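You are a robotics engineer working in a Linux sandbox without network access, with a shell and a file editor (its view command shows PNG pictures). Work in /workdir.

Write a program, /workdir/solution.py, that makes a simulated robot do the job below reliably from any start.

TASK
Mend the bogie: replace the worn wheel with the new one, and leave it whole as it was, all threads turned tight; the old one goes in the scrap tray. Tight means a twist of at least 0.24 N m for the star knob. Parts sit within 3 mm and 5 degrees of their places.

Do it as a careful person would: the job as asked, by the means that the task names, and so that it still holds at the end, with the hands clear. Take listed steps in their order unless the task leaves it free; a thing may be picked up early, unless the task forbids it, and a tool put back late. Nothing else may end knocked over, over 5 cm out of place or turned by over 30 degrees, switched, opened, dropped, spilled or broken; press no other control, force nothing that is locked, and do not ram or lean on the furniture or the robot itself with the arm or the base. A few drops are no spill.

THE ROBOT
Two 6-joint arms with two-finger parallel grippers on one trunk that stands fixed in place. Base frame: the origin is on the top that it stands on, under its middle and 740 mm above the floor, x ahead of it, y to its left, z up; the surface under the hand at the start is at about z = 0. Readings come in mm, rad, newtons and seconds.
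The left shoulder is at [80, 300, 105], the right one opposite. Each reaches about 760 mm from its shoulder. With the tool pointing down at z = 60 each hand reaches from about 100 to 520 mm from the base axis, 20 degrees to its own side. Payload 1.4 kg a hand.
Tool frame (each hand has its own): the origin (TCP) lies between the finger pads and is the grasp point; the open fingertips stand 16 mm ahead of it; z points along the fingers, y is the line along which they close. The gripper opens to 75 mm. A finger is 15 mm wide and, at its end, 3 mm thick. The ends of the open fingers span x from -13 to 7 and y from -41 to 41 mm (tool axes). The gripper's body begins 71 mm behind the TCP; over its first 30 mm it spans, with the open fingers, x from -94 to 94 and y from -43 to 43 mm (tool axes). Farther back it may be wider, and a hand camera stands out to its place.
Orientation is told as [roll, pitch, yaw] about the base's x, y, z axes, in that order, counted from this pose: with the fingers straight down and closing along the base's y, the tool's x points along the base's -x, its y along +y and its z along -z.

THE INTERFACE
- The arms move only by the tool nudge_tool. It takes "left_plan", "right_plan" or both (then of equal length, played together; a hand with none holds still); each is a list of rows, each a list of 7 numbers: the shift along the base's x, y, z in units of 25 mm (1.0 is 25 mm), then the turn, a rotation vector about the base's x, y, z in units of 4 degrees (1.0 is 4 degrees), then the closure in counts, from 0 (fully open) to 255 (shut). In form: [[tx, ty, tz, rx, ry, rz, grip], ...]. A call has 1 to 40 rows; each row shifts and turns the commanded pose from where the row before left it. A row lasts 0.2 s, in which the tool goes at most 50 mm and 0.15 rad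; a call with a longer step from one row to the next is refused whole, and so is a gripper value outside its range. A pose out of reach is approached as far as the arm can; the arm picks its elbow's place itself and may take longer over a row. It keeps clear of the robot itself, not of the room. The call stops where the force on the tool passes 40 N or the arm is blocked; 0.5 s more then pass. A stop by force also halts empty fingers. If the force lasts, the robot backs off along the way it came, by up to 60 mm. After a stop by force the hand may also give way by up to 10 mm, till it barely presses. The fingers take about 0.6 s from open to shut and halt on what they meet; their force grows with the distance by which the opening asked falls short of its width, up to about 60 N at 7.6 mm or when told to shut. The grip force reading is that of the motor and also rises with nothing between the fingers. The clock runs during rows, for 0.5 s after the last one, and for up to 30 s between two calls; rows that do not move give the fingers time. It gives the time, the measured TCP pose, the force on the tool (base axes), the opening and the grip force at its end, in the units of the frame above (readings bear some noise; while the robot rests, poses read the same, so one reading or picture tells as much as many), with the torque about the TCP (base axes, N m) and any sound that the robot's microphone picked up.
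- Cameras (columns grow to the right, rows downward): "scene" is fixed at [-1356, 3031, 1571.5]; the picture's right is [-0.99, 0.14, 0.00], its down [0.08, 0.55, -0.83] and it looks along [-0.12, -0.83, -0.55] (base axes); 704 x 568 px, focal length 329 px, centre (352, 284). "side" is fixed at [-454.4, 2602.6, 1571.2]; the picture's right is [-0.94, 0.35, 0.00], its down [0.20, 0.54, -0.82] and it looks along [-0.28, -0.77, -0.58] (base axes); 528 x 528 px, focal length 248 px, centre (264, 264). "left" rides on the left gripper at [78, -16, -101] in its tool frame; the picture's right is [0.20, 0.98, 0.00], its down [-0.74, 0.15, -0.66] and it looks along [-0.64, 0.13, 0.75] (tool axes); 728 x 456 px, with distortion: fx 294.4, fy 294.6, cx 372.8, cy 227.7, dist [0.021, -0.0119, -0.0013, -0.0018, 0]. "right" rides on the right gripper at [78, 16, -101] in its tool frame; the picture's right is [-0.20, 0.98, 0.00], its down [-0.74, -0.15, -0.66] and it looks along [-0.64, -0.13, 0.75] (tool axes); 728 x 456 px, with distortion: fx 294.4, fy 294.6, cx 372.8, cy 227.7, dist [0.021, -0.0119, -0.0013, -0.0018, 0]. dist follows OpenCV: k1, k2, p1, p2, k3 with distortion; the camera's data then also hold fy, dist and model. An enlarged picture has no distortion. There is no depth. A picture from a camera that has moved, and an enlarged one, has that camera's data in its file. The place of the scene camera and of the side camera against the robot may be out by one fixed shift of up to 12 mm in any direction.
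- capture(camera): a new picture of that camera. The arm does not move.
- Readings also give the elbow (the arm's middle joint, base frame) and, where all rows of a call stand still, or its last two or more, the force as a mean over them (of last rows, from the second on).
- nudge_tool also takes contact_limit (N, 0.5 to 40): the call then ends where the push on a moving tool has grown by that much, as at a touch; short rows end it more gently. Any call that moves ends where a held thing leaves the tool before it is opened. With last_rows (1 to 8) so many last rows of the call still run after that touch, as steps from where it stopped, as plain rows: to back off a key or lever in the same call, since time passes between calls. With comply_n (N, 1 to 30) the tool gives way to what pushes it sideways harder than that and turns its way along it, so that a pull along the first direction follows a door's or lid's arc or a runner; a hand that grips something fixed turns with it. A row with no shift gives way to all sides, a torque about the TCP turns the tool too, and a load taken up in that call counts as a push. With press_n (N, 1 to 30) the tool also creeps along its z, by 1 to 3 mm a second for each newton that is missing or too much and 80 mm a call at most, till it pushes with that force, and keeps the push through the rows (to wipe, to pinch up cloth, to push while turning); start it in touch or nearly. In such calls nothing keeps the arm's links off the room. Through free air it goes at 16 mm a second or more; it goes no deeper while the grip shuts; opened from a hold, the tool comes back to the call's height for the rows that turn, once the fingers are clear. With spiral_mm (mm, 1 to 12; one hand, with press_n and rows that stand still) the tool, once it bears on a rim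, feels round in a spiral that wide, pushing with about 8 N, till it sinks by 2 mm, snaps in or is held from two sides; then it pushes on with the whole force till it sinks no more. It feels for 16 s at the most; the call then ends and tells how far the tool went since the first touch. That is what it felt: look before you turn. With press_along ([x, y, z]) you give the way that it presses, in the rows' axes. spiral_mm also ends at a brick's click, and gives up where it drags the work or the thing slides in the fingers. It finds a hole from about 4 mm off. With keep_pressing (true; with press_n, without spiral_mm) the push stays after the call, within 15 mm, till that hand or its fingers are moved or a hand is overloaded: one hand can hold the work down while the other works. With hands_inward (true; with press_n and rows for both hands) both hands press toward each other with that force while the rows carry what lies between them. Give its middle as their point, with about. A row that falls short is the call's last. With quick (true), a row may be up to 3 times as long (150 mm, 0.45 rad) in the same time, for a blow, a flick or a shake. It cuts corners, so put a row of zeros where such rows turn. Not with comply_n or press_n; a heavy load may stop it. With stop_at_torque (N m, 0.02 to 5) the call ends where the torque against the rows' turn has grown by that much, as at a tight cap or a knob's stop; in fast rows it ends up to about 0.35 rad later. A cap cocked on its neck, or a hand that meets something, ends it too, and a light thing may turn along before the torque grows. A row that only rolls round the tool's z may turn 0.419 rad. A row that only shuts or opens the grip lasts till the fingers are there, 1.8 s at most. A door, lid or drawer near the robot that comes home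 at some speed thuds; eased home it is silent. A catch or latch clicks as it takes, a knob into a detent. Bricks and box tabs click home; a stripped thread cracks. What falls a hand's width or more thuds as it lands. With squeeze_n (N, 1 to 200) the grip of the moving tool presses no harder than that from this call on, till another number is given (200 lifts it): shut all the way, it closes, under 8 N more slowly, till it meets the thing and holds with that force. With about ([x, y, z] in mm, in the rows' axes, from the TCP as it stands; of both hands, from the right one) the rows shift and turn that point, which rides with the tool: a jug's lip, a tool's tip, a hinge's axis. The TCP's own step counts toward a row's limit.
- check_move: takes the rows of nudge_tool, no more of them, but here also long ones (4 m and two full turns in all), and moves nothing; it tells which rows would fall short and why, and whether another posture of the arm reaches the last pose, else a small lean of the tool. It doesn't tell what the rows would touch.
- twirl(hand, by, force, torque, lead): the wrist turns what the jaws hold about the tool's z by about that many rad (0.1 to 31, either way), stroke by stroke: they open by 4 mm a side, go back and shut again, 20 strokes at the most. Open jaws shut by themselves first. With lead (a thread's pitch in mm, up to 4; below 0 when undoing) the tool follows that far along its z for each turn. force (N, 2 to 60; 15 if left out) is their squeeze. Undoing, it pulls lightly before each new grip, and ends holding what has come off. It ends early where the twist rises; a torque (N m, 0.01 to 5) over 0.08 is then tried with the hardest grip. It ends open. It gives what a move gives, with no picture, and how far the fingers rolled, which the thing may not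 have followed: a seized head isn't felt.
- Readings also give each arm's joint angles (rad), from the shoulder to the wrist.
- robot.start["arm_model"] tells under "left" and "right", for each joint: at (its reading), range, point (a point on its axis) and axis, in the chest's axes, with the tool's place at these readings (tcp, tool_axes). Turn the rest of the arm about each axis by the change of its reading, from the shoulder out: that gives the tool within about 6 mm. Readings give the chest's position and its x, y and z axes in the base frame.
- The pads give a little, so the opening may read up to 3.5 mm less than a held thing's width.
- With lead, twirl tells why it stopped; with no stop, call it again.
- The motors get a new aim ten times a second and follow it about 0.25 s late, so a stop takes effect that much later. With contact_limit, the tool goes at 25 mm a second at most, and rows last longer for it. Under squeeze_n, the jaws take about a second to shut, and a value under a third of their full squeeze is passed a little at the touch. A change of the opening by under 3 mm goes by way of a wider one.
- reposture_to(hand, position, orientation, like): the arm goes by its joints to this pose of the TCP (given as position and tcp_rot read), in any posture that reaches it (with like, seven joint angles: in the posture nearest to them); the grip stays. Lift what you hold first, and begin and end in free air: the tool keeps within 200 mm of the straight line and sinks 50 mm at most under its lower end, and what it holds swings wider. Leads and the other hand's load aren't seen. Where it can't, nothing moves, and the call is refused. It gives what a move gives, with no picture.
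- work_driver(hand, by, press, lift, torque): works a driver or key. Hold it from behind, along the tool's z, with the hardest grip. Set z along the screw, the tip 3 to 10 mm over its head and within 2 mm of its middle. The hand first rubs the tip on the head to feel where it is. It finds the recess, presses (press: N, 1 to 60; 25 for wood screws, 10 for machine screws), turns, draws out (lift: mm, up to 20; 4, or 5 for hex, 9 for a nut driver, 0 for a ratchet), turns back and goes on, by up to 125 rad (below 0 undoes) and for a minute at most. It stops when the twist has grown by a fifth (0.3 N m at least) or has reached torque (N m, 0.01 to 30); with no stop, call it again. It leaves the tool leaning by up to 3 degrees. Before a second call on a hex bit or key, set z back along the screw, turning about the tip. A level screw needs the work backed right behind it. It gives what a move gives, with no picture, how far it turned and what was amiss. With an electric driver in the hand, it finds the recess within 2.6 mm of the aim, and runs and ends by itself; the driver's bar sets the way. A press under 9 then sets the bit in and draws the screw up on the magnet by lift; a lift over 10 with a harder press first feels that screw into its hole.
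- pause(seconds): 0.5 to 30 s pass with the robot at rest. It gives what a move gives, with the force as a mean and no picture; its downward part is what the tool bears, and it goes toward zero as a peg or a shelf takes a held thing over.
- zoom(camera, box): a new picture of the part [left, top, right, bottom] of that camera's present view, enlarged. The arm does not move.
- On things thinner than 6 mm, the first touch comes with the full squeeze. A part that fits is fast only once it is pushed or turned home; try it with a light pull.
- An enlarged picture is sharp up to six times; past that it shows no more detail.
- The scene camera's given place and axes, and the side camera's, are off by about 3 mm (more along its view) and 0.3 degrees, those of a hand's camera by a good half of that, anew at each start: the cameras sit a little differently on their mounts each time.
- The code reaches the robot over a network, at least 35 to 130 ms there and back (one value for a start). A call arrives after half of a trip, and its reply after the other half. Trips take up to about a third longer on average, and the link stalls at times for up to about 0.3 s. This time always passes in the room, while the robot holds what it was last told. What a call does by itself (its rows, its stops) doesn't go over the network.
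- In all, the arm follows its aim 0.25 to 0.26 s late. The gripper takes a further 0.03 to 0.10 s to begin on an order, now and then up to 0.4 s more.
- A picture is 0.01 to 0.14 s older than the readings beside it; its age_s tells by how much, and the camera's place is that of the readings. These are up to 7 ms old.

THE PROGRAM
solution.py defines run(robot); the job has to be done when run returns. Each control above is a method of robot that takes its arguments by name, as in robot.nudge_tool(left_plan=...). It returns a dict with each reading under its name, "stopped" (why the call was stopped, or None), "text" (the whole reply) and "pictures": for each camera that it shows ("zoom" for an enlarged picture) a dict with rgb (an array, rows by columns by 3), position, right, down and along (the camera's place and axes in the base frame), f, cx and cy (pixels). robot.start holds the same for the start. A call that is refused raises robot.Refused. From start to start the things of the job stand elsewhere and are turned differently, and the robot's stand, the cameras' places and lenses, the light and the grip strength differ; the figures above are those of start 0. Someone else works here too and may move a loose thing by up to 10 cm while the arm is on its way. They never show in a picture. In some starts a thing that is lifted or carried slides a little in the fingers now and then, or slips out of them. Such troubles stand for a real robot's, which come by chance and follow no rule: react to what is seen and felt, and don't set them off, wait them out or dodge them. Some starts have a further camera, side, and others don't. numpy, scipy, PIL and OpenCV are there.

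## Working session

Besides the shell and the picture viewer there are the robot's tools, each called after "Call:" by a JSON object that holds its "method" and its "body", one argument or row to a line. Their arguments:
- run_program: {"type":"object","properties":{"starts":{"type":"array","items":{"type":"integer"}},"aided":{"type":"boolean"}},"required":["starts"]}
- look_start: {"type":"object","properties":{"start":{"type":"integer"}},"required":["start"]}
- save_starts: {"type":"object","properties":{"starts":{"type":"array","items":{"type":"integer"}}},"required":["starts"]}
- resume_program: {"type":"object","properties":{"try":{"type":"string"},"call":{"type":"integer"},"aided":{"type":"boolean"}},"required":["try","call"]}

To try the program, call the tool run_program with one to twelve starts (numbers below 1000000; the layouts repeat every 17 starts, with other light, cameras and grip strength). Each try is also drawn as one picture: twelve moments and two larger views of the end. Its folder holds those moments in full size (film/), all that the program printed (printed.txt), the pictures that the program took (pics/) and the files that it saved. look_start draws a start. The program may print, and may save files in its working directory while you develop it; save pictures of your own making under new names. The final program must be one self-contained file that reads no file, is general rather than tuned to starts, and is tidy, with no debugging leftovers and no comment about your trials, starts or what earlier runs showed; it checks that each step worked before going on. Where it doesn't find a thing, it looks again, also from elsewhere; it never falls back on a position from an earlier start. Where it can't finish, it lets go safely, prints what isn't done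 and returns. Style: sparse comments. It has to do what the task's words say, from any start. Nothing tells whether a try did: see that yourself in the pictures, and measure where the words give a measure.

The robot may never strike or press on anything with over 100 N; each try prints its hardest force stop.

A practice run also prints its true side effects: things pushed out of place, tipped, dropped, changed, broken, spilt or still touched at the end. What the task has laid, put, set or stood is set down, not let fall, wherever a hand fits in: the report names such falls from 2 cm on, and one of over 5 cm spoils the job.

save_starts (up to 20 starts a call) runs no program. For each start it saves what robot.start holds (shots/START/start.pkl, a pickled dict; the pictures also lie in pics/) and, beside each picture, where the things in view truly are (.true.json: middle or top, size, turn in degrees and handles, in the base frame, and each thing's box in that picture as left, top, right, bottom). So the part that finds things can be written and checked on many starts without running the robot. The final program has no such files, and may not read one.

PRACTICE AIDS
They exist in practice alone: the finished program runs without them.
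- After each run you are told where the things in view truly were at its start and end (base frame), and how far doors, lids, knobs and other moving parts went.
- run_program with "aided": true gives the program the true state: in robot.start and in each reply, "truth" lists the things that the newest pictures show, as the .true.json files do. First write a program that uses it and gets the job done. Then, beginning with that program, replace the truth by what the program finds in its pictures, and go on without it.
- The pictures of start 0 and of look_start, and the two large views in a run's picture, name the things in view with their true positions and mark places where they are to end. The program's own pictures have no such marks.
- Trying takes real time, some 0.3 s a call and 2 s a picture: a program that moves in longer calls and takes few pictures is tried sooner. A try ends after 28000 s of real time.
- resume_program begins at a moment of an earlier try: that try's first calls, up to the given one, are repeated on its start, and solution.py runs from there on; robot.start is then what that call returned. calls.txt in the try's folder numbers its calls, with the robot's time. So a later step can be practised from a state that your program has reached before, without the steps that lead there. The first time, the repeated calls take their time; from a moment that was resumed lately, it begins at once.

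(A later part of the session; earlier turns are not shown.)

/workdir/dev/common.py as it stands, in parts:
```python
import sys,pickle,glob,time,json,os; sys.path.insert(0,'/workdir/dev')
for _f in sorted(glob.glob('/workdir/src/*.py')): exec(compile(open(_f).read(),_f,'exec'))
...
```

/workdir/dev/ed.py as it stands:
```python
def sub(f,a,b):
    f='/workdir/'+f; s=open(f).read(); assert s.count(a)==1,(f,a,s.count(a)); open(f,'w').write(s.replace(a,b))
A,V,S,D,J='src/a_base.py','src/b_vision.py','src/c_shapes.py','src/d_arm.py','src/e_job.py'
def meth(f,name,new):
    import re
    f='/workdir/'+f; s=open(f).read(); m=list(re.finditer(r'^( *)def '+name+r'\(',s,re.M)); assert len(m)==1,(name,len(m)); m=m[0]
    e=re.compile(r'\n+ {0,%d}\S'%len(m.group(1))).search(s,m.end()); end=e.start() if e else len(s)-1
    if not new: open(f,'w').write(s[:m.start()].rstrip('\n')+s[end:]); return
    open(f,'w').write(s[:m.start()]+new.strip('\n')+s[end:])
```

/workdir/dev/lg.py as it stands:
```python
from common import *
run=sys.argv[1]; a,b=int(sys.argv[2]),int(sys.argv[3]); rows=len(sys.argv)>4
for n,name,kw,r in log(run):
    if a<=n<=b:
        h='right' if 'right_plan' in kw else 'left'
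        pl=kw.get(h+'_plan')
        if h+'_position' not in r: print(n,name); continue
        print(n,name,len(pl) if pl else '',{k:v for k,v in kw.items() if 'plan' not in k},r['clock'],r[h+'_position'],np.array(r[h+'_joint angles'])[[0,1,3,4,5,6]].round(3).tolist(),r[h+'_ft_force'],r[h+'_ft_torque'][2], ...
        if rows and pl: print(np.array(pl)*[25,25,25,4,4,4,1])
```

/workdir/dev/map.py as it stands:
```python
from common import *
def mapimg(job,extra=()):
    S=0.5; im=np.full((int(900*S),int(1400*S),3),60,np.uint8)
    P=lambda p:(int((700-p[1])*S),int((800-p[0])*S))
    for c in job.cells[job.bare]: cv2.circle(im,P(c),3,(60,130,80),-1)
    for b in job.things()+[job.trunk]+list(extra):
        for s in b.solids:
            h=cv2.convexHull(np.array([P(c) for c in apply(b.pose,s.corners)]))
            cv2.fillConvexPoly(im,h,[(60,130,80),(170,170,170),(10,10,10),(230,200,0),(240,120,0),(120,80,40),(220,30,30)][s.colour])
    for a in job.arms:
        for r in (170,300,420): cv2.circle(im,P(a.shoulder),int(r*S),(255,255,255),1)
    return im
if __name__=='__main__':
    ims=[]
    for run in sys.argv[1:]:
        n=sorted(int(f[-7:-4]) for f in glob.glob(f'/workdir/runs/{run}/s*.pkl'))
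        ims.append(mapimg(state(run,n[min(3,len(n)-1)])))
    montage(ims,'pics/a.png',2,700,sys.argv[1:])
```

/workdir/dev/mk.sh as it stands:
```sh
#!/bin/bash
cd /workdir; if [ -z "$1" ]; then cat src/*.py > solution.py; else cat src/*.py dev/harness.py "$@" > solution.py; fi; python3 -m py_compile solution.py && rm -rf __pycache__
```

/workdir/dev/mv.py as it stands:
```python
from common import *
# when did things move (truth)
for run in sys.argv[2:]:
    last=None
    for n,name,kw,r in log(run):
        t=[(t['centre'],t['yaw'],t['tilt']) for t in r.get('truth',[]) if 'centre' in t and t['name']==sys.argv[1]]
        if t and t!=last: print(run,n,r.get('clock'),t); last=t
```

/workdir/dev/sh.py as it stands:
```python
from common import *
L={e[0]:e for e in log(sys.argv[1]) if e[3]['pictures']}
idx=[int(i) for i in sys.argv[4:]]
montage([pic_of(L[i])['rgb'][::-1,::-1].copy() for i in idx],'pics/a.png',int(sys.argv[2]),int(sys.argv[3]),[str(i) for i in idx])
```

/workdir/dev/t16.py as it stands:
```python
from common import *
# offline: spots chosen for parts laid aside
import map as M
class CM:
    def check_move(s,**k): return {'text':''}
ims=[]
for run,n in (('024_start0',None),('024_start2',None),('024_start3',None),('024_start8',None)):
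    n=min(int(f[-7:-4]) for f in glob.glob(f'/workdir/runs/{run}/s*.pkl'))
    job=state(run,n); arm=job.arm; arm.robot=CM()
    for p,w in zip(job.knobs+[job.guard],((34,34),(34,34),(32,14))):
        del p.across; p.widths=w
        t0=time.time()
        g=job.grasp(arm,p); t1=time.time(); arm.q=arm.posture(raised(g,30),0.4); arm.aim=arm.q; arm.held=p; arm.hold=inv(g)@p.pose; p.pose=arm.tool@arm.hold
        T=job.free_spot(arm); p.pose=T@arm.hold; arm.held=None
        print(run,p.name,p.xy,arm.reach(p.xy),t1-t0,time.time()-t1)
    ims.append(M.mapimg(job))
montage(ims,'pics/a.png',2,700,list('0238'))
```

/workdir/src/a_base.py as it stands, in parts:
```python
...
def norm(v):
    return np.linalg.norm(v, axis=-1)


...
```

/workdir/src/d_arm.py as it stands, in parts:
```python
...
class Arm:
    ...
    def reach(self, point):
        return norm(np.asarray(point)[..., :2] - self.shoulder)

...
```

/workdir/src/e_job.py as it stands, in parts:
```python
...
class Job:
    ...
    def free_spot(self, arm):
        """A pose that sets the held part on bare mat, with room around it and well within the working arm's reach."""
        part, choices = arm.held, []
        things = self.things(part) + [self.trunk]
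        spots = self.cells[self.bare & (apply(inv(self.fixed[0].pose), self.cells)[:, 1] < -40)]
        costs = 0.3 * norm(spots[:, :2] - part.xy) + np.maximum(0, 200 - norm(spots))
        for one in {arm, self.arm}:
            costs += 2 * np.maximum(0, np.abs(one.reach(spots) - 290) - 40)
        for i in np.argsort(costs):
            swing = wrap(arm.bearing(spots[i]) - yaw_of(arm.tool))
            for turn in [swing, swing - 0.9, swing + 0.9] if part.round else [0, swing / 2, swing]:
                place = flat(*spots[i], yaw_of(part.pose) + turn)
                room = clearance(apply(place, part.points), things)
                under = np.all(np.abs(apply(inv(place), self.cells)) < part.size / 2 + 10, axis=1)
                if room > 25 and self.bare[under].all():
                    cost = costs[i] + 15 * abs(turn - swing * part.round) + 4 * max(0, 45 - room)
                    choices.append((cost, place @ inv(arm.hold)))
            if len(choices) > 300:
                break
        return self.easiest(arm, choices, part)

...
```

View /workdir/pics/a.png

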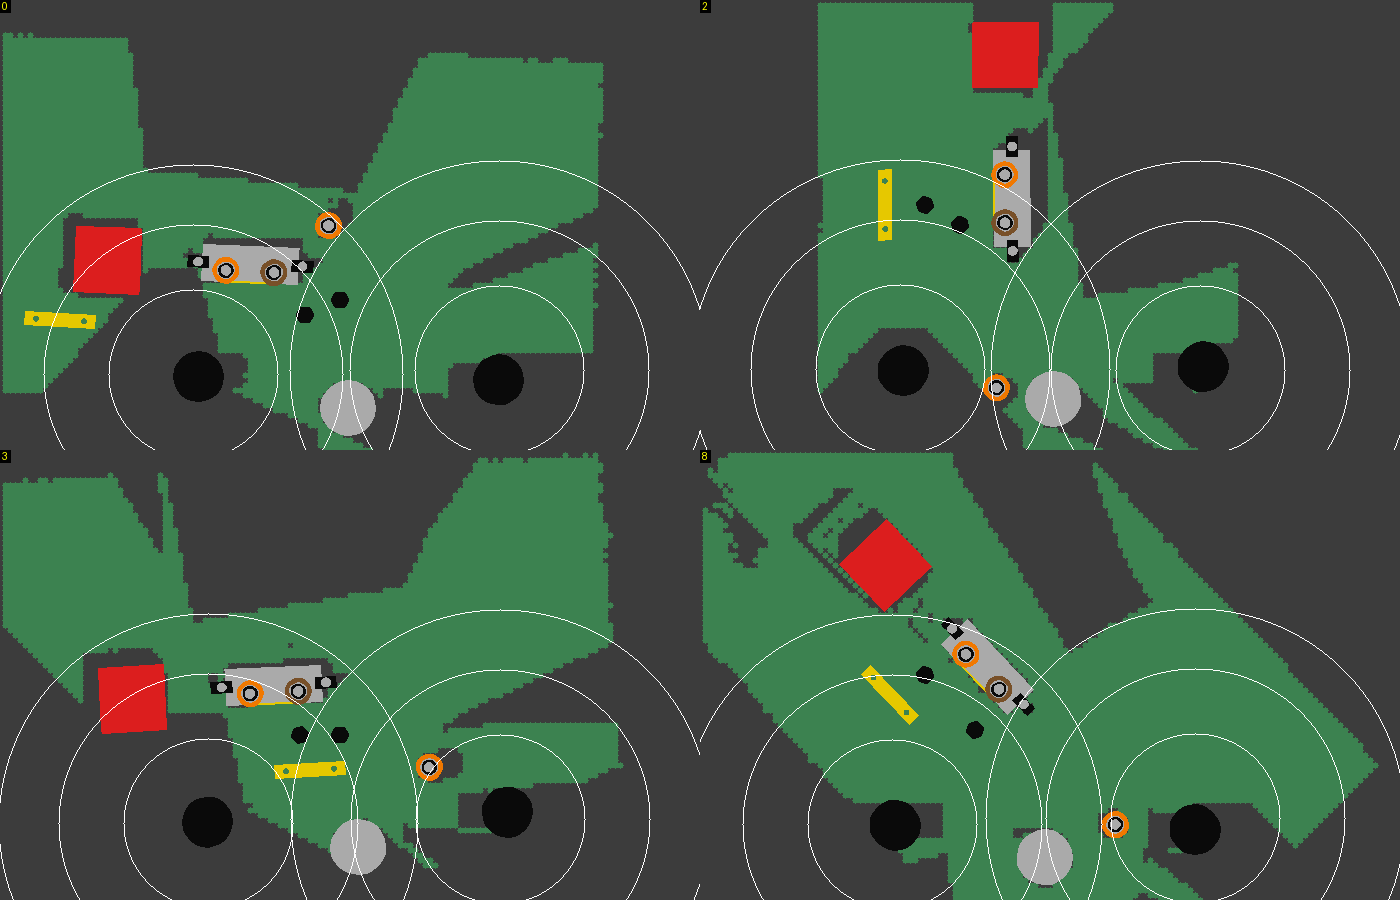

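```bash
cd /workdir && export OMP_NUM_THREADS=1 && cat > /tmp/e3.py <<'E'
import sys; sys.path.insert(0,'/workdir/dev')
from ed import *
sub(J,"self.cells)[:, 1] < -40)]","self.cells)[:, 1] < 0)]")
sub(J,'''        costs = 0.3 * norm(spots[:, :2] - part.xy) + np.maximum(0, 200 - norm(spots))
        for one in {arm, self.arm}:
            costs += 2 * np.maximum(0, np.abs(one.reach(spots) - 290) - 40)
''','''        costs = 0.8 * norm(spots[:, :2] - part.xy) + np.maximum(0, 200 - norm(spots))
        for one in {arm, self.arm}:
            costs += 1.5 * np.abs(one.reach(spots) - np.clip(one.reach(spots), 200 if part.round else 250, 340))
''')
sub(J,"4 * max(0, 45 - room)","4 * max(0, 40 - room)")
E
python3 /tmp/e3.py && dev/mk.sh dev/full.py && python3 dev/t16.py
```

```text
024_start0 right knob [170. 150.] 201.450331038576 0.16092348098754883 0.822150468826294
024_start0 left knob [180. 220.] 158.39924603740707 0.11126542091369629 1.1420228481292725
024_start0 guard [200.   0.] 346.4621687665977 0.06350207328796387 2.144739866256714
024_start2 right knob [340. 170.] 306.71877856354484 0.10584712028503418 0.8284845352172852
024_start2 left knob [390. 220.] 337.5744319192818 0.2312154769897461 1.0742096900939941
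024_start2 guard [310. 250.] 252.9773609643715 0.21087956428527832 1.981762409210205
024_start3 right knob [240.  80.] 276.38577012334406 0.11568474769592285 0.8158073425292969
024_start3 left knob [230. 190.] 200.08117650762298 0.08810973167419434 1.1344380378723145
024_start3 guard [170.  70.] 243.54952058313225 0.06736111640930176 2.2967560291290283
024_start8 right knob [250. 150.] 258.50427911053447 0.13383173942565918 0.784848690032959
024_start8 left knob [360. 250.] 315.3153747740143 0.08274555206298828 0.8485095500946045
024_start8 guard [300. 290.] 249.7173691107802 0.05984687805175781 2.2083096504211426
```

View /workdir/pics/a.png

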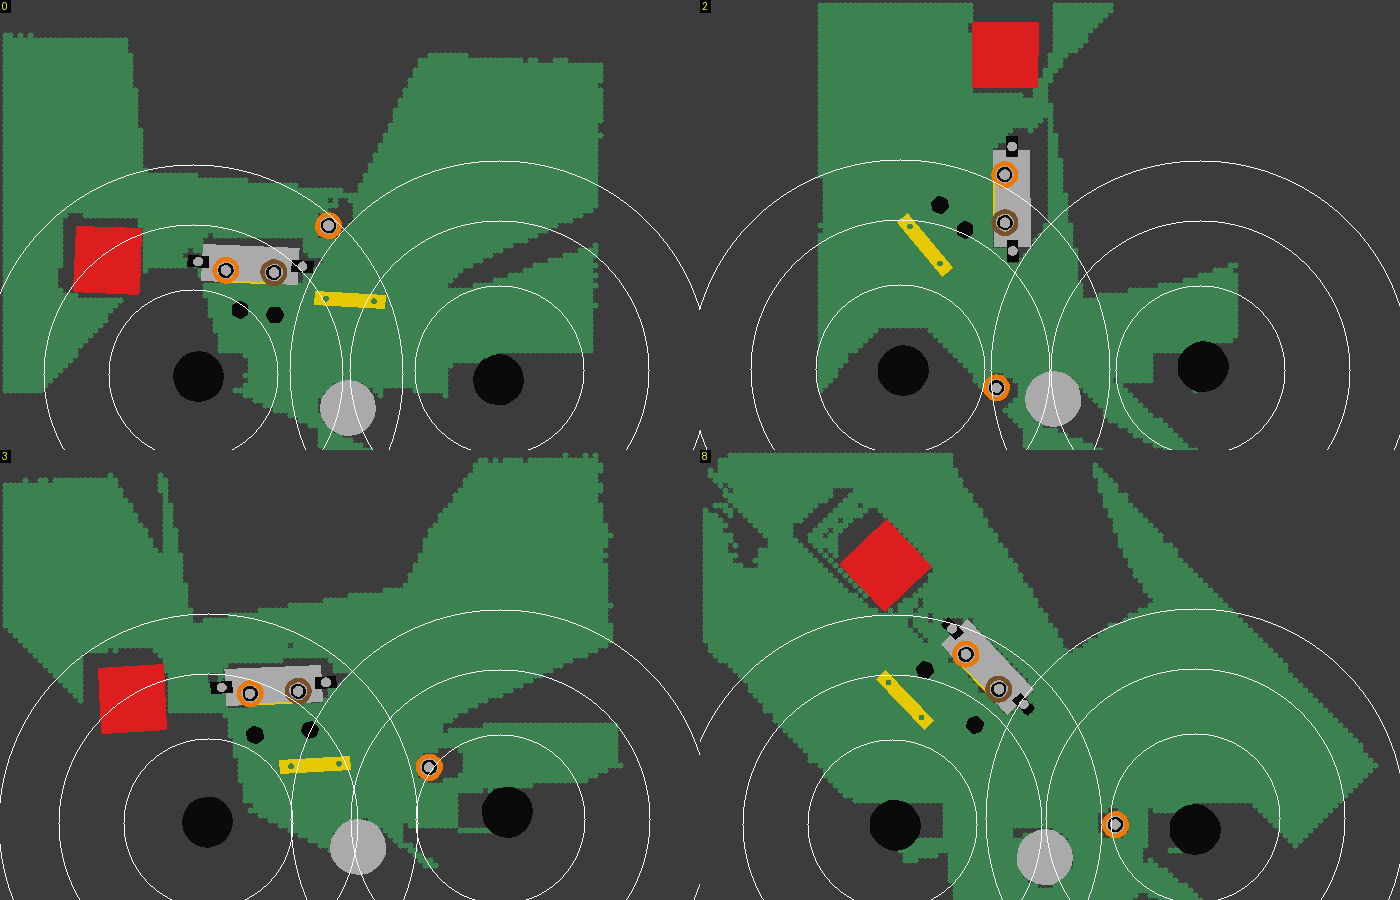

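```bash
cd /workdir && sed -i 's/costs += 1.5 \* np.abs/costs += 2.5 * np.abs/' src/e_job.py && dev/mk.sh dev/full.py
```

```text
(no output)
```

Call:
{"method": "run_program", "body": {
  "starts": [0,2,9,13],
  "aided": true
}}

```text
start 0: the program ran to its end; ended at 383 s after 152 calls; force stops 0; side effects: none; picture: runs/026_start0/film.png
truly, at the start (base frame, mm): scrap tray top [259.0, 480.0, 4.0], turned -90.0 degrees; leaflet middle [536.0, 202.0, 133.0], turned -93.0 degrees; scrap tray middle [259.0, 480.0, 18.0], turned -90.0 degrees
truly, at the end (base frame, mm): wheel middle [259.0, 248.0, 38.0], turned -90.0 degrees; wheel middle [358.0, 46.0, 13.0], turned 29.0 degrees; wheel guard middle [188.0, 28.0, 13.0], turned -90.0 degrees; star knob middle [171.0, 147.0, 9.0], turned 157.0 degrees; worn wheel middle [259.0, 152.0, 38.0], turned -90.0 degrees; scrap tray top [259.0, 480.0, 4.0], turned -90.0 degrees; scrap tray middle [259.0, 480.0, 18.0], turned -90.0 degrees; leaflet middle [536.0, 202.0, 133.0], turned -93.0 degrees
FAILED the worn wheel isn't to be found 150
real 532 cpu 41

start 2: the program ran to its end; ended at 784 s after 365 calls; force stops 0; side effects: none; picture: runs/026_start2/film.png
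truly, at the start (base frame, mm): wheel middle [448.0, 91.0, 38.0], turned 180.0 degrees; wheel middle [25.0, 109.0, 13.0], turned -112.0 degrees; wheel guard middle [400.0, 91.0, 65.0], turned -180.0 degrees; star knob middle [448.0, 91.0, 70.0], turned -180.0 degrees; star knob middle [352.0, 91.0, 70.0], turned -180.0 degrees; worn wheel middle [352.0, 91.0, 38.0], turned 180.0 degrees; scrap tray top [680.0, 91.0, 4.0], turned -180.0 degrees; leaflet middle [427.0, -123.0, 133.0], turned -171.0 degrees; scrap tray middle [680.0, 91.0, 18.0], turned -180.0 degrees
truly, at the end (base frame, mm): wheel middle [448.0, 91.0, 38.0], turned 180.0 degrees; wheel middle [352.0, 91.0, 38.0], turned -101.0 degrees; wheel guard middle [401.0, 91.0, 65.0], turned 180.0 degrees; star knob middle [448.0, 91.0, 70.0], turned -175.0 degrees; star knob middle [352.0, 91.0, 70.0], turned -134.0 degrees; worn wheel middle [687.0, 89.0, 17.0], turned -163.0 degrees; scrap tray top [685.0, 90.0, 4.0], turned -180.0 degrees; leaflet middle [421.0, -127.0, 133.0], turned -171.0 degrees
Trying again: the fingers don't get round the left knob.
Trying again: the fingers don't get round the left knob.
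  [149] left hand would fall short: row 38 (row 38: the arm would meet the robot's body; short by 5.0 mm and 0.0 rad; no clear posture reaches the last pose from here; it does with the tool turned by [-0.227,
  [150] left hand would fall short: row 24, 25, 26, 27, 28, 29, 30, 31, 32, 33, 34, 35, 36, 37, 38 (row 24: the arm would meet the robot's body; short by 19.0 mm and 0.087 rad; no clear posture reaches the la
  [156] left hand would fall short: row 4, 5, 6, 7, 8, 9, 10, 11, 12, 13, 14, 15, 16, 17, 18 (row 4: the arm would meet the robot's body; short by 1.0 mm and 0.105 rad; no clear posture reaches the last pose 
  [157] left hand would fall short: row 12 (row 12: the arm would meet the robot's body; short by 4.0 mm and 0.0 rad; no clear posture reaches the last pose from here; it does with the tool turned by [-0.227,
  [161] left hand would fall short: row 4, 5, 6, 7, 8, 9, 10, 11, 12, 13, 14, 15, 16, 17, 18 (row 4: the arm would meet the robot's body; short by 0.0 mm and 0.07 rad; no clear posture reaches the last pose f
  [162] left hand would fall short: row 12 (row 12: the arm would meet the robot's body; short by 8.0 mm and 0.0 rad; no clear posture reaches the last pose from here; it does with the tool turned by [-0.227,
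done
real 1170 cpu 57

start 9: the program ran to its end; ended at 638 s after 329 calls; force stops 0; side effects: none; picture: runs/026_start9/film.png
truly, at the start (base frame, mm): wheel middle [259.0, 248.0, 38.0], turned -90.0 degrees; wheel guard middle [259.0, 200.0, 65.0], turned -90.0 degrees; star knob middle [259.0, 248.0, 70.0], turned -90.0 degrees; star knob middle [259.0, 152.0, 70.0], turned -90.0 degrees; worn wheel middle [259.0, 152.0, 38.0], turned -90.0 degrees; scrap tray top [259.0, 480.0, 4.0], turned -90.0 degrees; leaflet middle [496.0, 166.0, 133.0], turned -72.0 degrees; scrap tray middle [259.0, 480.0, 18.0], turned -90.0 degrees
truly, at the end (base frame, mm): wheel middle [259.0, 248.0, 38.0], turned -90.0 degrees; wheel middle [259.0, 152.0, 38.0], turned -96.0 degrees; wheel guard middle [259.0, 201.0, 65.0], turned -90.0 degrees; star knob middle [259.0, 248.0, 70.0], turned 177.0 degrees; star knob middle [259.0, 152.0, 70.0], turned 149.0 degrees; worn wheel middle [257.0, 478.0, 17.0], turned -30.0 degrees; scrap tray top [259.0, 480.0, 4.0], turned -90.0 degrees; scrap tray middle [259.0, 480.0, 18.0], turned -90.0 degrees; leaflet middle [496.0, 166.0, 133.0], turned -72.0 degrees
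t's body; short by 1.0 mm and 0.279 rad; another posture of the arm reaches the last pos
  [144] left hand would fall short: row 4, 5, 6, 7, 8, 9, 10, 11, 12, 13, 14, 15, 16, 17, 18 (row 4: the arm would meet the robot's body; short by 1.0 mm and 0.227 rad; another posture of the arm reaches the 
  [145] left hand would fall short: row 5, 6, 7, 8, 9, 10, 11, 12, 13, 14 (row 5: the arm would meet the robot's body; short by 0.0 mm and 0.07 rad; no clear posture reaches the last pose from here; it does w
  [146] left hand would fall short: row 8, 10, 11, 12 (row 8: the arm would meet the robot's body; short by 8.0 mm and 0.0 rad; no clear posture reaches the last pose from here; it does with the tool turned b
  [147] left hand would fall short: row 4, 5, 6, 7, 8, 9, 10, 11, 12, 13, 14, 15, 16, 17 (row 4: the arm would meet the robot's body; short by 1.0 mm and 0.262 rad; another posture of the arm reaches the last
  [148] left hand would fall short: row 4, 5, 6, 7, 8, 9, 10, 11, 12, 13, 14, 15, 16, 17, 18, 19 (row 4: the arm would meet the robot's body; short by 1.0 mm and 0.175 rad; no clear posture reaches the last p
  [149] left hand would fall short: row 6, 7, 8, 9, 10, 11, 12 (row 6: the arm would meet the robot's body; short by 15.0 mm and 0.0 rad; no clear posture reaches the last pose from here; it does with the too
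  [150] left hand would fall short: row 7, 8, 9, 10, 11, 12, 13 (row 7: the arm would meet the robot's body; short by 16.0 mm and 0.0 rad; no clear posture reaches the last pose from here; it does with the to
  [151] left hand would fall short: row 4, 5, 6, 7, 8, 9, 10, 11, 12, 13 (row 4: the arm would meet the robot's body; short by 0.0 mm and 0.14 rad; no clear posture reaches the last pose from here; it does wi
  [152] left hand would fall short: row 4, 5, 6, 7, 8, 9, 10, 11, 12, 13, 14, 15, 16, 17, 18 (row 4: the arm would meet the robot's body; short by 1.0 mm and 0.244 rad; no clear posture reaches the last pose 
Trying again: the hand can't get to where the new wheel is or has to go.
  [155] left hand would fall short: row 13 (row 13: the arm would meet the robot's body; short by 11.0 mm and 0.0 rad; another posture of the arm reaches the last pose)
  [159] left hand would fall short: row 6, 7, 8, 9, 10, 11, 12, 13, 14, 15, 16, 17 (row 6: the arm would meet the robot's body; short by 1.0 mm and 0.367 rad; another posture of the arm reaches the last pose)
Trying again: the fingers don't get round the right knob.
done
real 975 cpu 49

start 13: the program ran to its end; ended at 744 s after 377 calls; force stops 0; side effects: none; picture: runs/026_start13/film.png
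truly, at the start (base frame, mm): scrap tray top [209.0, 430.0, 4.0], turned -90.0 degrees; leaflet middle [494.0, 202.0, 133.0], turned -83.0 degrees; scrap tray middle [209.0, 430.0, 18.0], turned -90.0 degrees
truly, at the end (base frame, mm): wheel middle [209.0, 198.0, 38.0], turned -90.0 degrees; wheel middle [209.0, 102.0, 38.0], turned -121.0 degrees; wheel guard middle [209.0, 151.0, 65.0], turned -90.0 degrees; star knob middle [209.0, 198.0, 70.0], turned -150.0 degrees; star knob middle [209.0, 102.0, 70.0], turned 156.0 degrees; worn wheel middle [208.0, 431.0, 17.0], turned -16.0 degrees; scrap tray top [209.0, 430.0, 4.0], turned -90.0 degrees; scrap tray middle [209.0, 430.0, 18.0], turned -90.0 degrees; leaflet middle [494.0, 202.0, 133.0], turned -83.0 degrees
Trying again: the fingers don't get round the right knob.
Trying again: the fingers don't get round the right knob.
Trying again: the fingers don't get round the right knob.
Trying again: the fingers don't get round the right knob.
Trying again: the fingers don't get round the right knob.
Trying again: the fingers don't get round the guard.
done
real 1131 cpu 58
```

```bash
cd /workdir && export OMP_NUM_THREADS=1; grep -A60 'STEP put' runs/026_start0/trace.txt | cut -c1-200 | head -50; echo; grep -B4 'Trying' runs/026_start2/trace.txt runs/026_start13/trace.txt runs/026_start9/trace.txt | cut -d/ -f3- | cut -c10-220
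```

```text
91 STEP put the worn wheel in the scrap tray
94 look l True 0.85 [ 1.  -0.3  0.1 -0.1 -0.4 -0.1]
94   confirm worn wheel False (0.25, 0.88, 1) [260.9 249.4  25. ] yaw -92.6 tilt 0.0 [([259.0, 248.0, 38.0], -90.0, 0)]
95 look l True 0.87 [ 0.6 -0.1 -0.2  0.1 -0.1  0.1]
95   find worn wheel False (0.25, 0.88, 4) [260.9 249.4  25. ] yaw -92.6 tilt 0.0 [([259.0, 248.0, 38.0], -90.0, 0)]
97 look l True 0.89 [-1.1  0.2  0.4  0.1  0.3 -0.1]
97   find worn wheel False (0.28, 1.0, 5) [260.9 249.4  25. ] yaw -92.6 tilt 0.0 [([259.0, 248.0, 38.0], -90.0, 0)]
99 look l True 0.92 [-0.5  0.4 -0.   0.2  0.1 -0. ]
99   find worn wheel False (0.34, 0.58, 4) [260.9 249.4  25. ] yaw -92.6 tilt 0.0 [([259.0, 248.0, 38.0], -90.0, 0)]
101 look l True 0.89 [ 0.1  0.2 -0.4 -0.1  0.1  0.1]
101   find worn wheel False (0.01, 0.03, 5) [260.9 249.4  25. ] yaw -92.6 tilt 0.0 [([259.0, 248.0, 38.0], -90.0, 0)]
103 look l False 0.0 [ 0.2 -0.2  0.2 -0.1 -0.1 -0. ]
103   find worn wheel False (0.0, 0.0, 2) [260.9 249.4  25. ] yaw -92.6 tilt 0.0 [([259.0, 248.0, 38.0], -90.0, 0)]
105 look l True 0.87 [-0.3  0.4  0.6 -0.  -0.1  0.1]
105   find worn wheel False (0.21, 0.87, 4) [260.9 249.4  25. ] yaw -92.6 tilt 0.0 [([259.0, 248.0, 38.0], -90.0, 0)]
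107 look l True 0.9 [ 0.  -0.7 -0.1 -0.1  0.1 -0.1]
107   find worn wheel False (0.27, 0.96, 4) [260.9 249.4  25. ] yaw -92.6 tilt 0.0 [([259.0, 248.0, 38.0], -90.0, 0)]
109 look l True 0.91 [-0.4  0.6 -0.7  0.2  0.1  0. ]
109   find worn wheel False (0.22, 0.97, 5) [260.9 249.4  25. ] yaw -92.6 tilt 0.0 [([259.0, 248.0, 38.0], -90.0, 0)]
111 look l True 0.94 [ 0.   0.8  0.3  0.1 -0.2  0.2]
111   find worn wheel False (0.07, 0.13, 9) [260.9 249.4  25. ] yaw -92.6 tilt 0.0 [([259.0, 248.0, 38.0], -90.0, 0)]
113 look l True 0.86 [ 0.2 -0.7 -0.  -0.1  0.1 -0.3]
113   find worn wheel False (0.23, 0.86, 6) [260.9 249.4  25. ] yaw -92.6 tilt 0.0 [([259.0, 248.0, 38.0], -90.0, 0)]
115 look l True 0.9 [ 0.4 -0.1 -0.3 -0.  -0.  -0.2]
115   find worn wheel False (0.17, 0.94, 5) [260.9 249.4  25. ] yaw -92.6 tilt 0.0 [([259.0, 248.0, 38.0], -90.0, 0)]
117 look l True 0.86 [-0.4 -0.4  0.  -0.1 -0.1 -0. ]
117   find worn wheel False (0.31, 0.97, 4) [260.9 249.4  25. ] yaw -92.6 tilt 0.0 [([259.0, 248.0, 38.0], -90.0, 0)]
123 look r True 0.84 [-1.4 -6.1 -2.4 -1.4  0.5 -1.2]
125 look r True 0.91 [-3.2  0.9 -0.8 -0.4  0.1  0. ]
127 look r True 0.81 [-0.4  1.6  0.3 -0.7  0.1 -0.2]
128 look r True 0.8 [-0.2  0.2 -0.  -0.1 -0.1  0. ]
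128   find worn wheel False (0.14, 0.77, 6) [260.9 249.4  25. ] yaw -92.6 tilt 0.0 [([259.0, 248.0, 38.0], -90.0, 0)]
130 look r True 0.89 [-5.   1.5 -1.8  0.   0.2  0.1]
130   find worn wheel False (0.0, 0.03, 3) [260.9 249.4  25. ] yaw -92.6 tilt 0.0 [([259.0, 248.0, 38.0], -90.0, 0)]
132 look r True 0.97 [-0.1 -0.7  0.7 -0.1 -0.1 -0. ]
132   find worn wheel False (0.4, 0.74, 6) [260.9 249.4  25. ] yaw -92.6 tilt 0.0 [([259.0, 248.0, 38.0], -90.0, 0)]
134 look r True 0.91 [-1.4  2.   1.6  0.2 -0.3 -0. ]
134   find worn wheel False (0.43, 0.67, 9) [260.9 249.4  25. ] yaw -92.6 tilt 0.0 [([259.0, 248.0, 38.0], -90.0, 0)]
136 look r False 0.0 [ 0.1 -0.  -0.2 -0.1  0.1 -0. ]
136   find worn wheel False (0.0, 0.0, 5) [260.9 249.4  25. ] yaw -92.6 tilt 0.0 [([259.0, 248.0, 38.0], -90.0, 0)]
138 look r False 0.0 [0. 0. 0. 0. 0. 0.]
138   find worn wheel False (0.02, 0.1, 7) [260.9 249.4  25. ] yaw -92.6 tilt 0.0 [([259.0, 248.0, 38.0], -90.0, 0)]
140 look r False 0.0 [0. 0. 0. 0. 0. 0.]
140   find worn wheel False (0.01, 0.05, 5) [260.9 249.4  25. ] yaw -92.6 tilt 0.0 [([259.0, 248.0, 38.0], -90.0, 0)]
142 look r True 0.76 [ 0.2  0.3  0.2  0.1 -0.1 -0. ]
142   find worn wheel False (0.0, 0.0, 4) [260.9 249.4  25. ] yaw -92.6 tilt 0.0 [([259.0, 248.0, 38.0], -90.0, 0)]
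144 look r False 0.0 [-0.1 -0.1 -0.1 -0.1  0.   0. ]
144   find worn wheel False (0.0, 0.0, 7) [260.9 249.4  25. ] yaw -92.6 tilt 0.0 [([259.0, 248.0, 38.0], -90.0, 0)]
146 look r True 0.89 [-0.  -0.2  0.1  0.  -0.  -0. ]
146   find worn wheel False (0.32, 0.54, 4) [260.9 249.4  25. ] yaw -92.6 tilt 0.0 [([259.0, 248.0, 38.0], -90.0, 0)]

-60 look l True 0.89 [ 2.3 -1.4  0.1 -0.1 -0.4 -0.1]
-60   confirm left knob True (0.52, 0.65, 3) [451.3  91.4  61.3] yaw -179.6 tilt 0.1 [([448.0, 91.0, 70.0], -180.0, 0)]
-63   settle True 2 [ 1.2 -0.1 -3.4  0.2  0.3  0.3]
-64 turn True 167.5 over 0.49 spin 1.22 [-1.5 -0.2 -3.5  1.3  2.6  0. ] [-9.3  6.8 -4.7] -0.08 32.4 [([448.0, 91.0, 71.0], -39.0, 0)]
:65 PRINT Trying again: the fingers don't get round the left knob.

-77 turn True 202.7 over 1.46 spin 1.23 [ 1.4  3.4 -1.4  2.3  1.9 -0. ] [-10.7   8.2  -4.9] -0.07 32.4 [([448.0, 91.0, 72.0], 23.0, 0)]
-79 turn True 210.3 over 1.95 spin 1.23 [ 1.4  3.1 -0.8  1.6  2.2  0. ] [-10.4   8.2  -3.2] -0.06 32.9 [([448.0, 91.0, 73.0], 165.0, 0)]
-81 turn True 217.6 over 2.44 spin 1.23 [ 0.2  1.9 -1.   1.4  2.7  0. ] [-10.4   7.5  -4.4] -0.09 32.6 [([448.0, 91.0, 73.0], -55.0, 0)]
-83 turn True 225.2 over 2.93 spin 1.23 [ 0.8  2.1 -0.5  1.9  2.1  0. ] [-10.9   7.   -5.6] -0.07 32.2 [([448.0, 91.0, 74.0], 87.0, 0)]
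:84 PRINT Trying again: the fingers don't get round the left knob.

-42 turn True 92.8 over 3.37 spin 2.05 [-0.3  0.9 -0.9  1.6  0.3 -0. ] [ -1.1   1.4 -10.1] -0.1 32.8 [([209.0, 102.0, 74.0], 160.0, 0)]
-44 turn True 101.3 over 4.21 spin 2.05 [-0.5  0.6 -1.2  1.6  0.4 -0. ] [-1.6  2.1 -9.7] -0.06 32.5 [([209.0, 102.0, 75.0], 43.0, 0)]
-46 turn True 109.7 over 5.05 spin 2.05 [-0.4  1.   0.6  1.5  0.4 -0. ] [-2.2  2.4 -8.8] -0.09 32.5 [([209.0, 102.0, 76.0], -74.0, 0)]
-55   settle False 8 [-3.7  2.6  4.3  0.3  0.5  0.2]
:55 PRINT Trying again: the fingers don't get round the right knob.

-57   find right knob True (0.62, 0.72, 10) [219.5 102.9  66.7] yaw -70.8 tilt 0.3 [([209.0, 102.0, 76.0], -75.0, 0)]
-59 look l True 0.81 [ 0.2  0.1 -0.6  0.1 -0.   0.1]
-59   confirm right knob True (0.65, 0.76, 3) [219.3 103.4  66.9] yaw -70.6 tilt 0.4 [([209.0, 102.0, 76.0], -75.0, 0)]
-68   settle False 8 [-1.8  4.   1.6  0.8  0.4  0.4]
:68 PRINT Trying again: the fingers don't get round the right knob.

-70   find right knob True (0.74, 0.83, 9) [219.6 102.8  66.7] yaw -73.9 tilt 0.2 [([209.0, 102.0, 76.0], -78.0, 0)]
-72 look l True 0.82 [-0.2  0.2 -0.2  0.  -0.  -0. ]
-72   confirm right knob True (0.57, 0.66, 3) [219.3 102.9  66.4] yaw -74.1 tilt 0.6 [([209.0, 102.0, 76.0], -78.0, 0)]
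-81   settle False 8 [-2.4  4.   4.2 -0.6 -0.3  0.2]
:81 PRINT Trying again: the fingers don't get round the right knob.
-83 look l True 0.82 [ 0.5  0.6  0.2  0.2 -0.1 -0. ]
-83   find right knob True (0.81, 0.89, 9) [219.6 102.8  66.5] yaw -76.3 tilt 0.2 [([209.0, 102.0, 76.0], -80.0, 0)]
-85 look l True 0.83 [-0.4 -0.6 -0.4 -0.2  0.1  0. ]
-85   confirm right knob True (0.6, 0.71, 3) [219.3 103.2  66.8] yaw -76.1 tilt 0.4 [([209.0, 102.0, 76.0], -80.0, 0)]
:86 PRINT Trying again: the fingers don't get round the right knob.
-88 look l True 0.78 [ 0.6 -0.5  0.1 -0.1 -0.  -0. ]
-88   find right knob True (0.76, 0.88, 10) [220.2 102.9  67.2] yaw -75.8 tilt 0.3 [([209.0, 102.0, 76.0], -80.0, 0)]
-90 look l True 0.83 [-0.7  0.4 -0.2  0.1  0.1 -0. ]
-90   confirm right knob True (0.64, 0.75, 3) [219.6 103.4  67.2] yaw -75.9 tilt 0.5 [([209.0, 102.0, 76.0], -80.0, 0)]
:91 PRINT Trying again: the fingers don't get round the right knob.

-204   confirm new wheel True (0.8, 0.89, 1) [218.8 103.   25.1] yaw 104.0 tilt 0.2 [([209.0, 102.0, 38.0], -121.0, 0)]
-204 STEP fit the guard
-207 look l False 0.0 [-0.4 -0.   0.1 -0.1  0.1  0.1]
-207   confirm guard True (0.95, 0.99, 1) [ 68.3 539.3   1.8] yaw -86.6 tilt 0.7 [([86.0, 545.0, 13.0], -90.0, 0)]
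:209 PRINT Trying again: the fingers don't get round the guard.

-20   find scrap tray True (0.79, 0.81, 1) [273.9 487.8  -7. ] yaw 89.2 tilt 2.8 [([259.0, 480.0, 18.0], -90.0, 0)]
-20 STEP take off the right knob
-22 look l True 0.86 [ 0.5  0.9  0.1 -0.  -0.3  0.2]
-22   confirm right knob True (0.66, 0.78, 3) [259.4 154.6  61.7] yaw -91.4 tilt 0.1 [([259.0, 152.0, 70.0], -90.0, 0)]
:23 PRINT Trying again: the fingers don't get round the right knob.
-25 look l True 0.54 [ 0.6  0.1 -0.8  0.2  0.1  0.2]
-25   find right knob True (0.62, 0.73, 7) [259.6 155.   61.8] yaw -90.9 tilt 0.1 [([259.0, 152.0, 70.0], -90.0, 0)]
-27 look l True 0.74 [-0.3 -0.3 -0.4 -0.1 -0.  -0.2]
-27   confirm right knob True (0.45, 0.59, 3) [259.7 155.3  62.2] yaw -91.2 tilt 0.1 [([259.0, 152.0, 70.0], -90.0, 0)]
:28 PRINT Trying again: the fingers don't get round the right knob.

-149 PRINT   [149] left hand would fall short: row 6, 7, 8, 9, 10, 11, 12 (row 6: the arm would meet the robot's body; short by 15.0 mm and 0.0 rad; no clear posture reaches the last pose from here; it does with
-150 PRINT   [150] left hand would fall short: row 7, 8, 9, 10, 11, 12, 13 (row 7: the arm would meet the robot's body; short by 16.0 mm and 0.0 rad; no clear posture reaches the last pose from here; it does wit
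-151 PRINT   [151] left hand would fall short: row 4, 5, 6, 7, 8, 9, 10, 11, 12, 13 (row 4: the arm would meet the robot's body; short by 0.0 mm and 0.14 rad; no clear posture reaches the last pose from here; it
-152 PRINT   [152] left hand would fall short: row 4, 5, 6, 7, 8, 9, 10, 11, 12, 13, 14, 15, 16, 17, 18 (row 4: the arm would meet the robot's body; short by 1.0 mm and 0.244 rad; no clear posture reaches the la
:152 PRINT Trying again: the hand can't get to where the new wheel is or has to go.

-267 turn True 445.4 over 4.48 spin -2.05 [-0.4  0.1  0.3 -0.5  0.3 -0. ] [0.8 0.6 1.4] 0.1 32.8 [([259.0, 152.0, 76.0], -179.0, 0)]
-269 turn True 454.5 over 3.65 spin -2.06 [ 0.7  0.8  0.6 -0.3 -0.1 -0. ] [ 0.9 -0.7  2.5] 0.09 32.8 [([259.0, 152.0, 75.0], -59.0, 0)]
-271 turn True 463.3 over 2.81 spin -2.06 [ 0.7  0.9  1.7 -0.2  0.1 -0. ] [ 1.  -1.1  2.5] 0.07 32.5 [([259.0, 152.0, 74.0], 62.0, 0)]
-273 turn True 472.0 over 1.98 spin -2.06 [ 0.4  1.1  0.9 -0.2  0.1 -0. ] [ 1.2 -0.7  2.2] 0.07 32.5 [([259.0, 152.0, 73.0], -178.0, 0)]
:274 PRINT Trying again: the fingers don't get round the right knob.
```

```bash
cd /workdir && export OMP_NUM_THREADS=1; python3 dev/mv.py leaflet 026_start2 024_start2; python3 dev/mv.py 'scrap tray' 026_start2
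```

```text
026_start2 1 1.8 [([427.0, -123.0, 133.0], -171.0, 0)]
026_start2 152 379.4 [([421.0, -127.0, 133.0], -171.0, 0)]
024_start2 1 1.8 [([427.0, -123.0, 133.0], -171.0, 0)]
026_start2 6 12.0 [([680.0, 91.0, 18.0], -180.0, 0)]
026_start2 144 365.5 [([682.0, 91.0, 18.0], -180.0, 0)]
026_start2 146 367.1 [([685.0, 90.0, 18.0], -180.0, 0)]
```

```bash
cd /workdir && export OMP_NUM_THREADS=1; head -12 runs/026_start0/calls.txt | cut -c1-60; python3 dev/sh.py 026_start0 2 728 5 7 9 11; python3 dev/lg.py 026_start13 45 55; sed -n '/^4[5-9] /p;/^5[0-5] /p' runs/026_start13/lag.txt | cut -c1-200
```

```text
1 1.9 s nudge_tool
2 3.7 s nudge_tool
3 3.9 s zoom
4 6.5 s nudge_tool
5 6.7 s capture
6 11.0 s nudge_tool
7 11.2 s capture
8 14.4 s nudge_tool
9 14.5 s capture
10 18.3 s nudge_tool
11 18.5 s capture
12 19.1 s capture
45 nudge_tool 18 {'quick': True} 105.7 [213.5, 117.7, 85.4] [1.026, -0.152, 2.117, 1.222, 1.548, -1.972] [-0.2, -1.3, 2.2] 0.07 47.6 
46 nudge_tool 16 {'quick': True} 109.7 [211.2, 110.9, 88.2] [0.726, -0.119, 2.082, 1.244, 1.567, 1.963] [-2.2, 2.4, -8.8] -0.09 32.5 
47 nudge_tool 18 {'quick': True} 114.2 [211.2, 122.5, 90.9] [1.023, -0.162, 2.103, 1.26, 1.546, -1.97] [-2.0, -1.6, 10.2] 0.09 48.4 
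48 nudge_tool 2 {} 115.2 [211.6, 122.5, 90.9] [1.023, -0.162, 2.103, 1.258, 1.55, -1.97] [-3.4, -1.5, 11.3] 0.1 48.4 
49 nudge_tool 2 {} 116.2 [211.4, 122.2, 90.8] [1.025, -0.162, 2.105, 1.257, 1.55, -1.969] [-2.4, -1.5, 13.6] 0.08 48.4 
50 nudge_tool 2 {} 117.2 [211.6, 122.3, 90.7] [1.023, -0.166, 2.107, 1.253, 1.55, -1.969] [-3.3, -2.0, 15.7] 0.12 48.4 
51 nudge_tool 2 {} 118.2 [211.6, 122.1, 90.6] [1.025, -0.164, 2.107, 1.253, 1.55, -1.969] [-4.6, -0.9, 17.5] 0.14 48.4 
52 nudge_tool 2 {} 119.2 [211.5, 121.9, 90.5] [1.025, -0.164, 2.108, 1.251, 1.55, -1.969] [-5.6, -0.8, 18.4] 0.16 48.4 
53 nudge_tool 2 {} 120.2 [211.4, 121.7, 90.4] [1.025, -0.164, 2.108, 1.251, 1.548, -1.967] [-6.0, -0.5, 19.6] 0.13 48.4 
54 nudge_tool 2 {} 121.2 [211.4, 121.5, 90.3] [1.025, -0.164, 2.108, 1.251, 1.548, -1.967] [-8.4, 0.1, 21.2] 0.17 48.4 
55 nudge_tool 2 {} 122.2 [211.3, 121.4, 90.1] [1.026, -0.164, 2.108, 1.25, 1.548, -1.967] [-7.8, -0.3, 23.5] 0.18 48.7 
45 l miss [-1.  2. -4.  2. -2. -4.] lag [ 7.  4. 18. 15.  7.  9.] aim [ -8.   3.  21. -18.  -6.  -9.] [ 0.3 -0.5  0.4] {'quick': True}
47 l miss [ -4.  -8. -14.  36.  -5.  -1.] lag [ 7.  6. 21. 18.  7. 10.] aim [ -7.  11.  30. -45.  -6. -11.] [-2.7  4.   4.8] {'quick': True}
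48 l miss [  1.  -8. -15.  38.   0.   1.] lag [ 7.  8. 24. 21.  8. 10.] aim [ -3.  13.  33. -45.   9. -11.] [-2.9  4.1  5.1] {}
49 l miss [  3.  -8. -14.  37.  -2.   2.] lag [ 7.  9. 27. 24.  8. 10.] aim [ -4.  14.  35. -45.  10.  -8.] [-3.6  3.5  4.9] {}
50 l miss [  2. -11. -11.  33.  -2.   4.] lag [ 7. 11. 29. 27.  8. 11.] aim [ -9.  18.  36. -45.  10. -13.] [-3.4  3.6  4.9] {}
51 l miss [  3. -10. -12.  33.  -2.   5.] lag [ 8. 13. 30. 30.  9. 12.] aim [ -9.  20.  38. -45.  10. -14.] [-3.4  3.4  4.7] {}
52 l miss [  4. -10. -12.  32.  -2.   5.] lag [ 9. 15. 30. 30.  9. 13.] aim [-11.  21.  39. -45.  10. -16.] [-3.5  3.2  4.6] {}
53 l miss [  2. -10. -11.  31.  -5.   4.] lag [ 9. 17. 30. 30. 10. 14.] aim [-10.  24.  39. -45.  13. -16.] [-3.6  3.   4.6] {}
54 l miss [  3.  -9. -11.  31.  -5.   5.] lag [10. 19. 30. 30. 11. 14.] aim [-11.  25.  39. -45.  14. -17.] [-3.6  2.8  4.5] {}
55 l miss [  4.  -9. -11.  30.  -5.   6.] lag [10. 21. 30. 30. 12. 16.] aim [-12.  27.  39. -45.  15. -20.] [-3.7  2.6  4.3] {}
```

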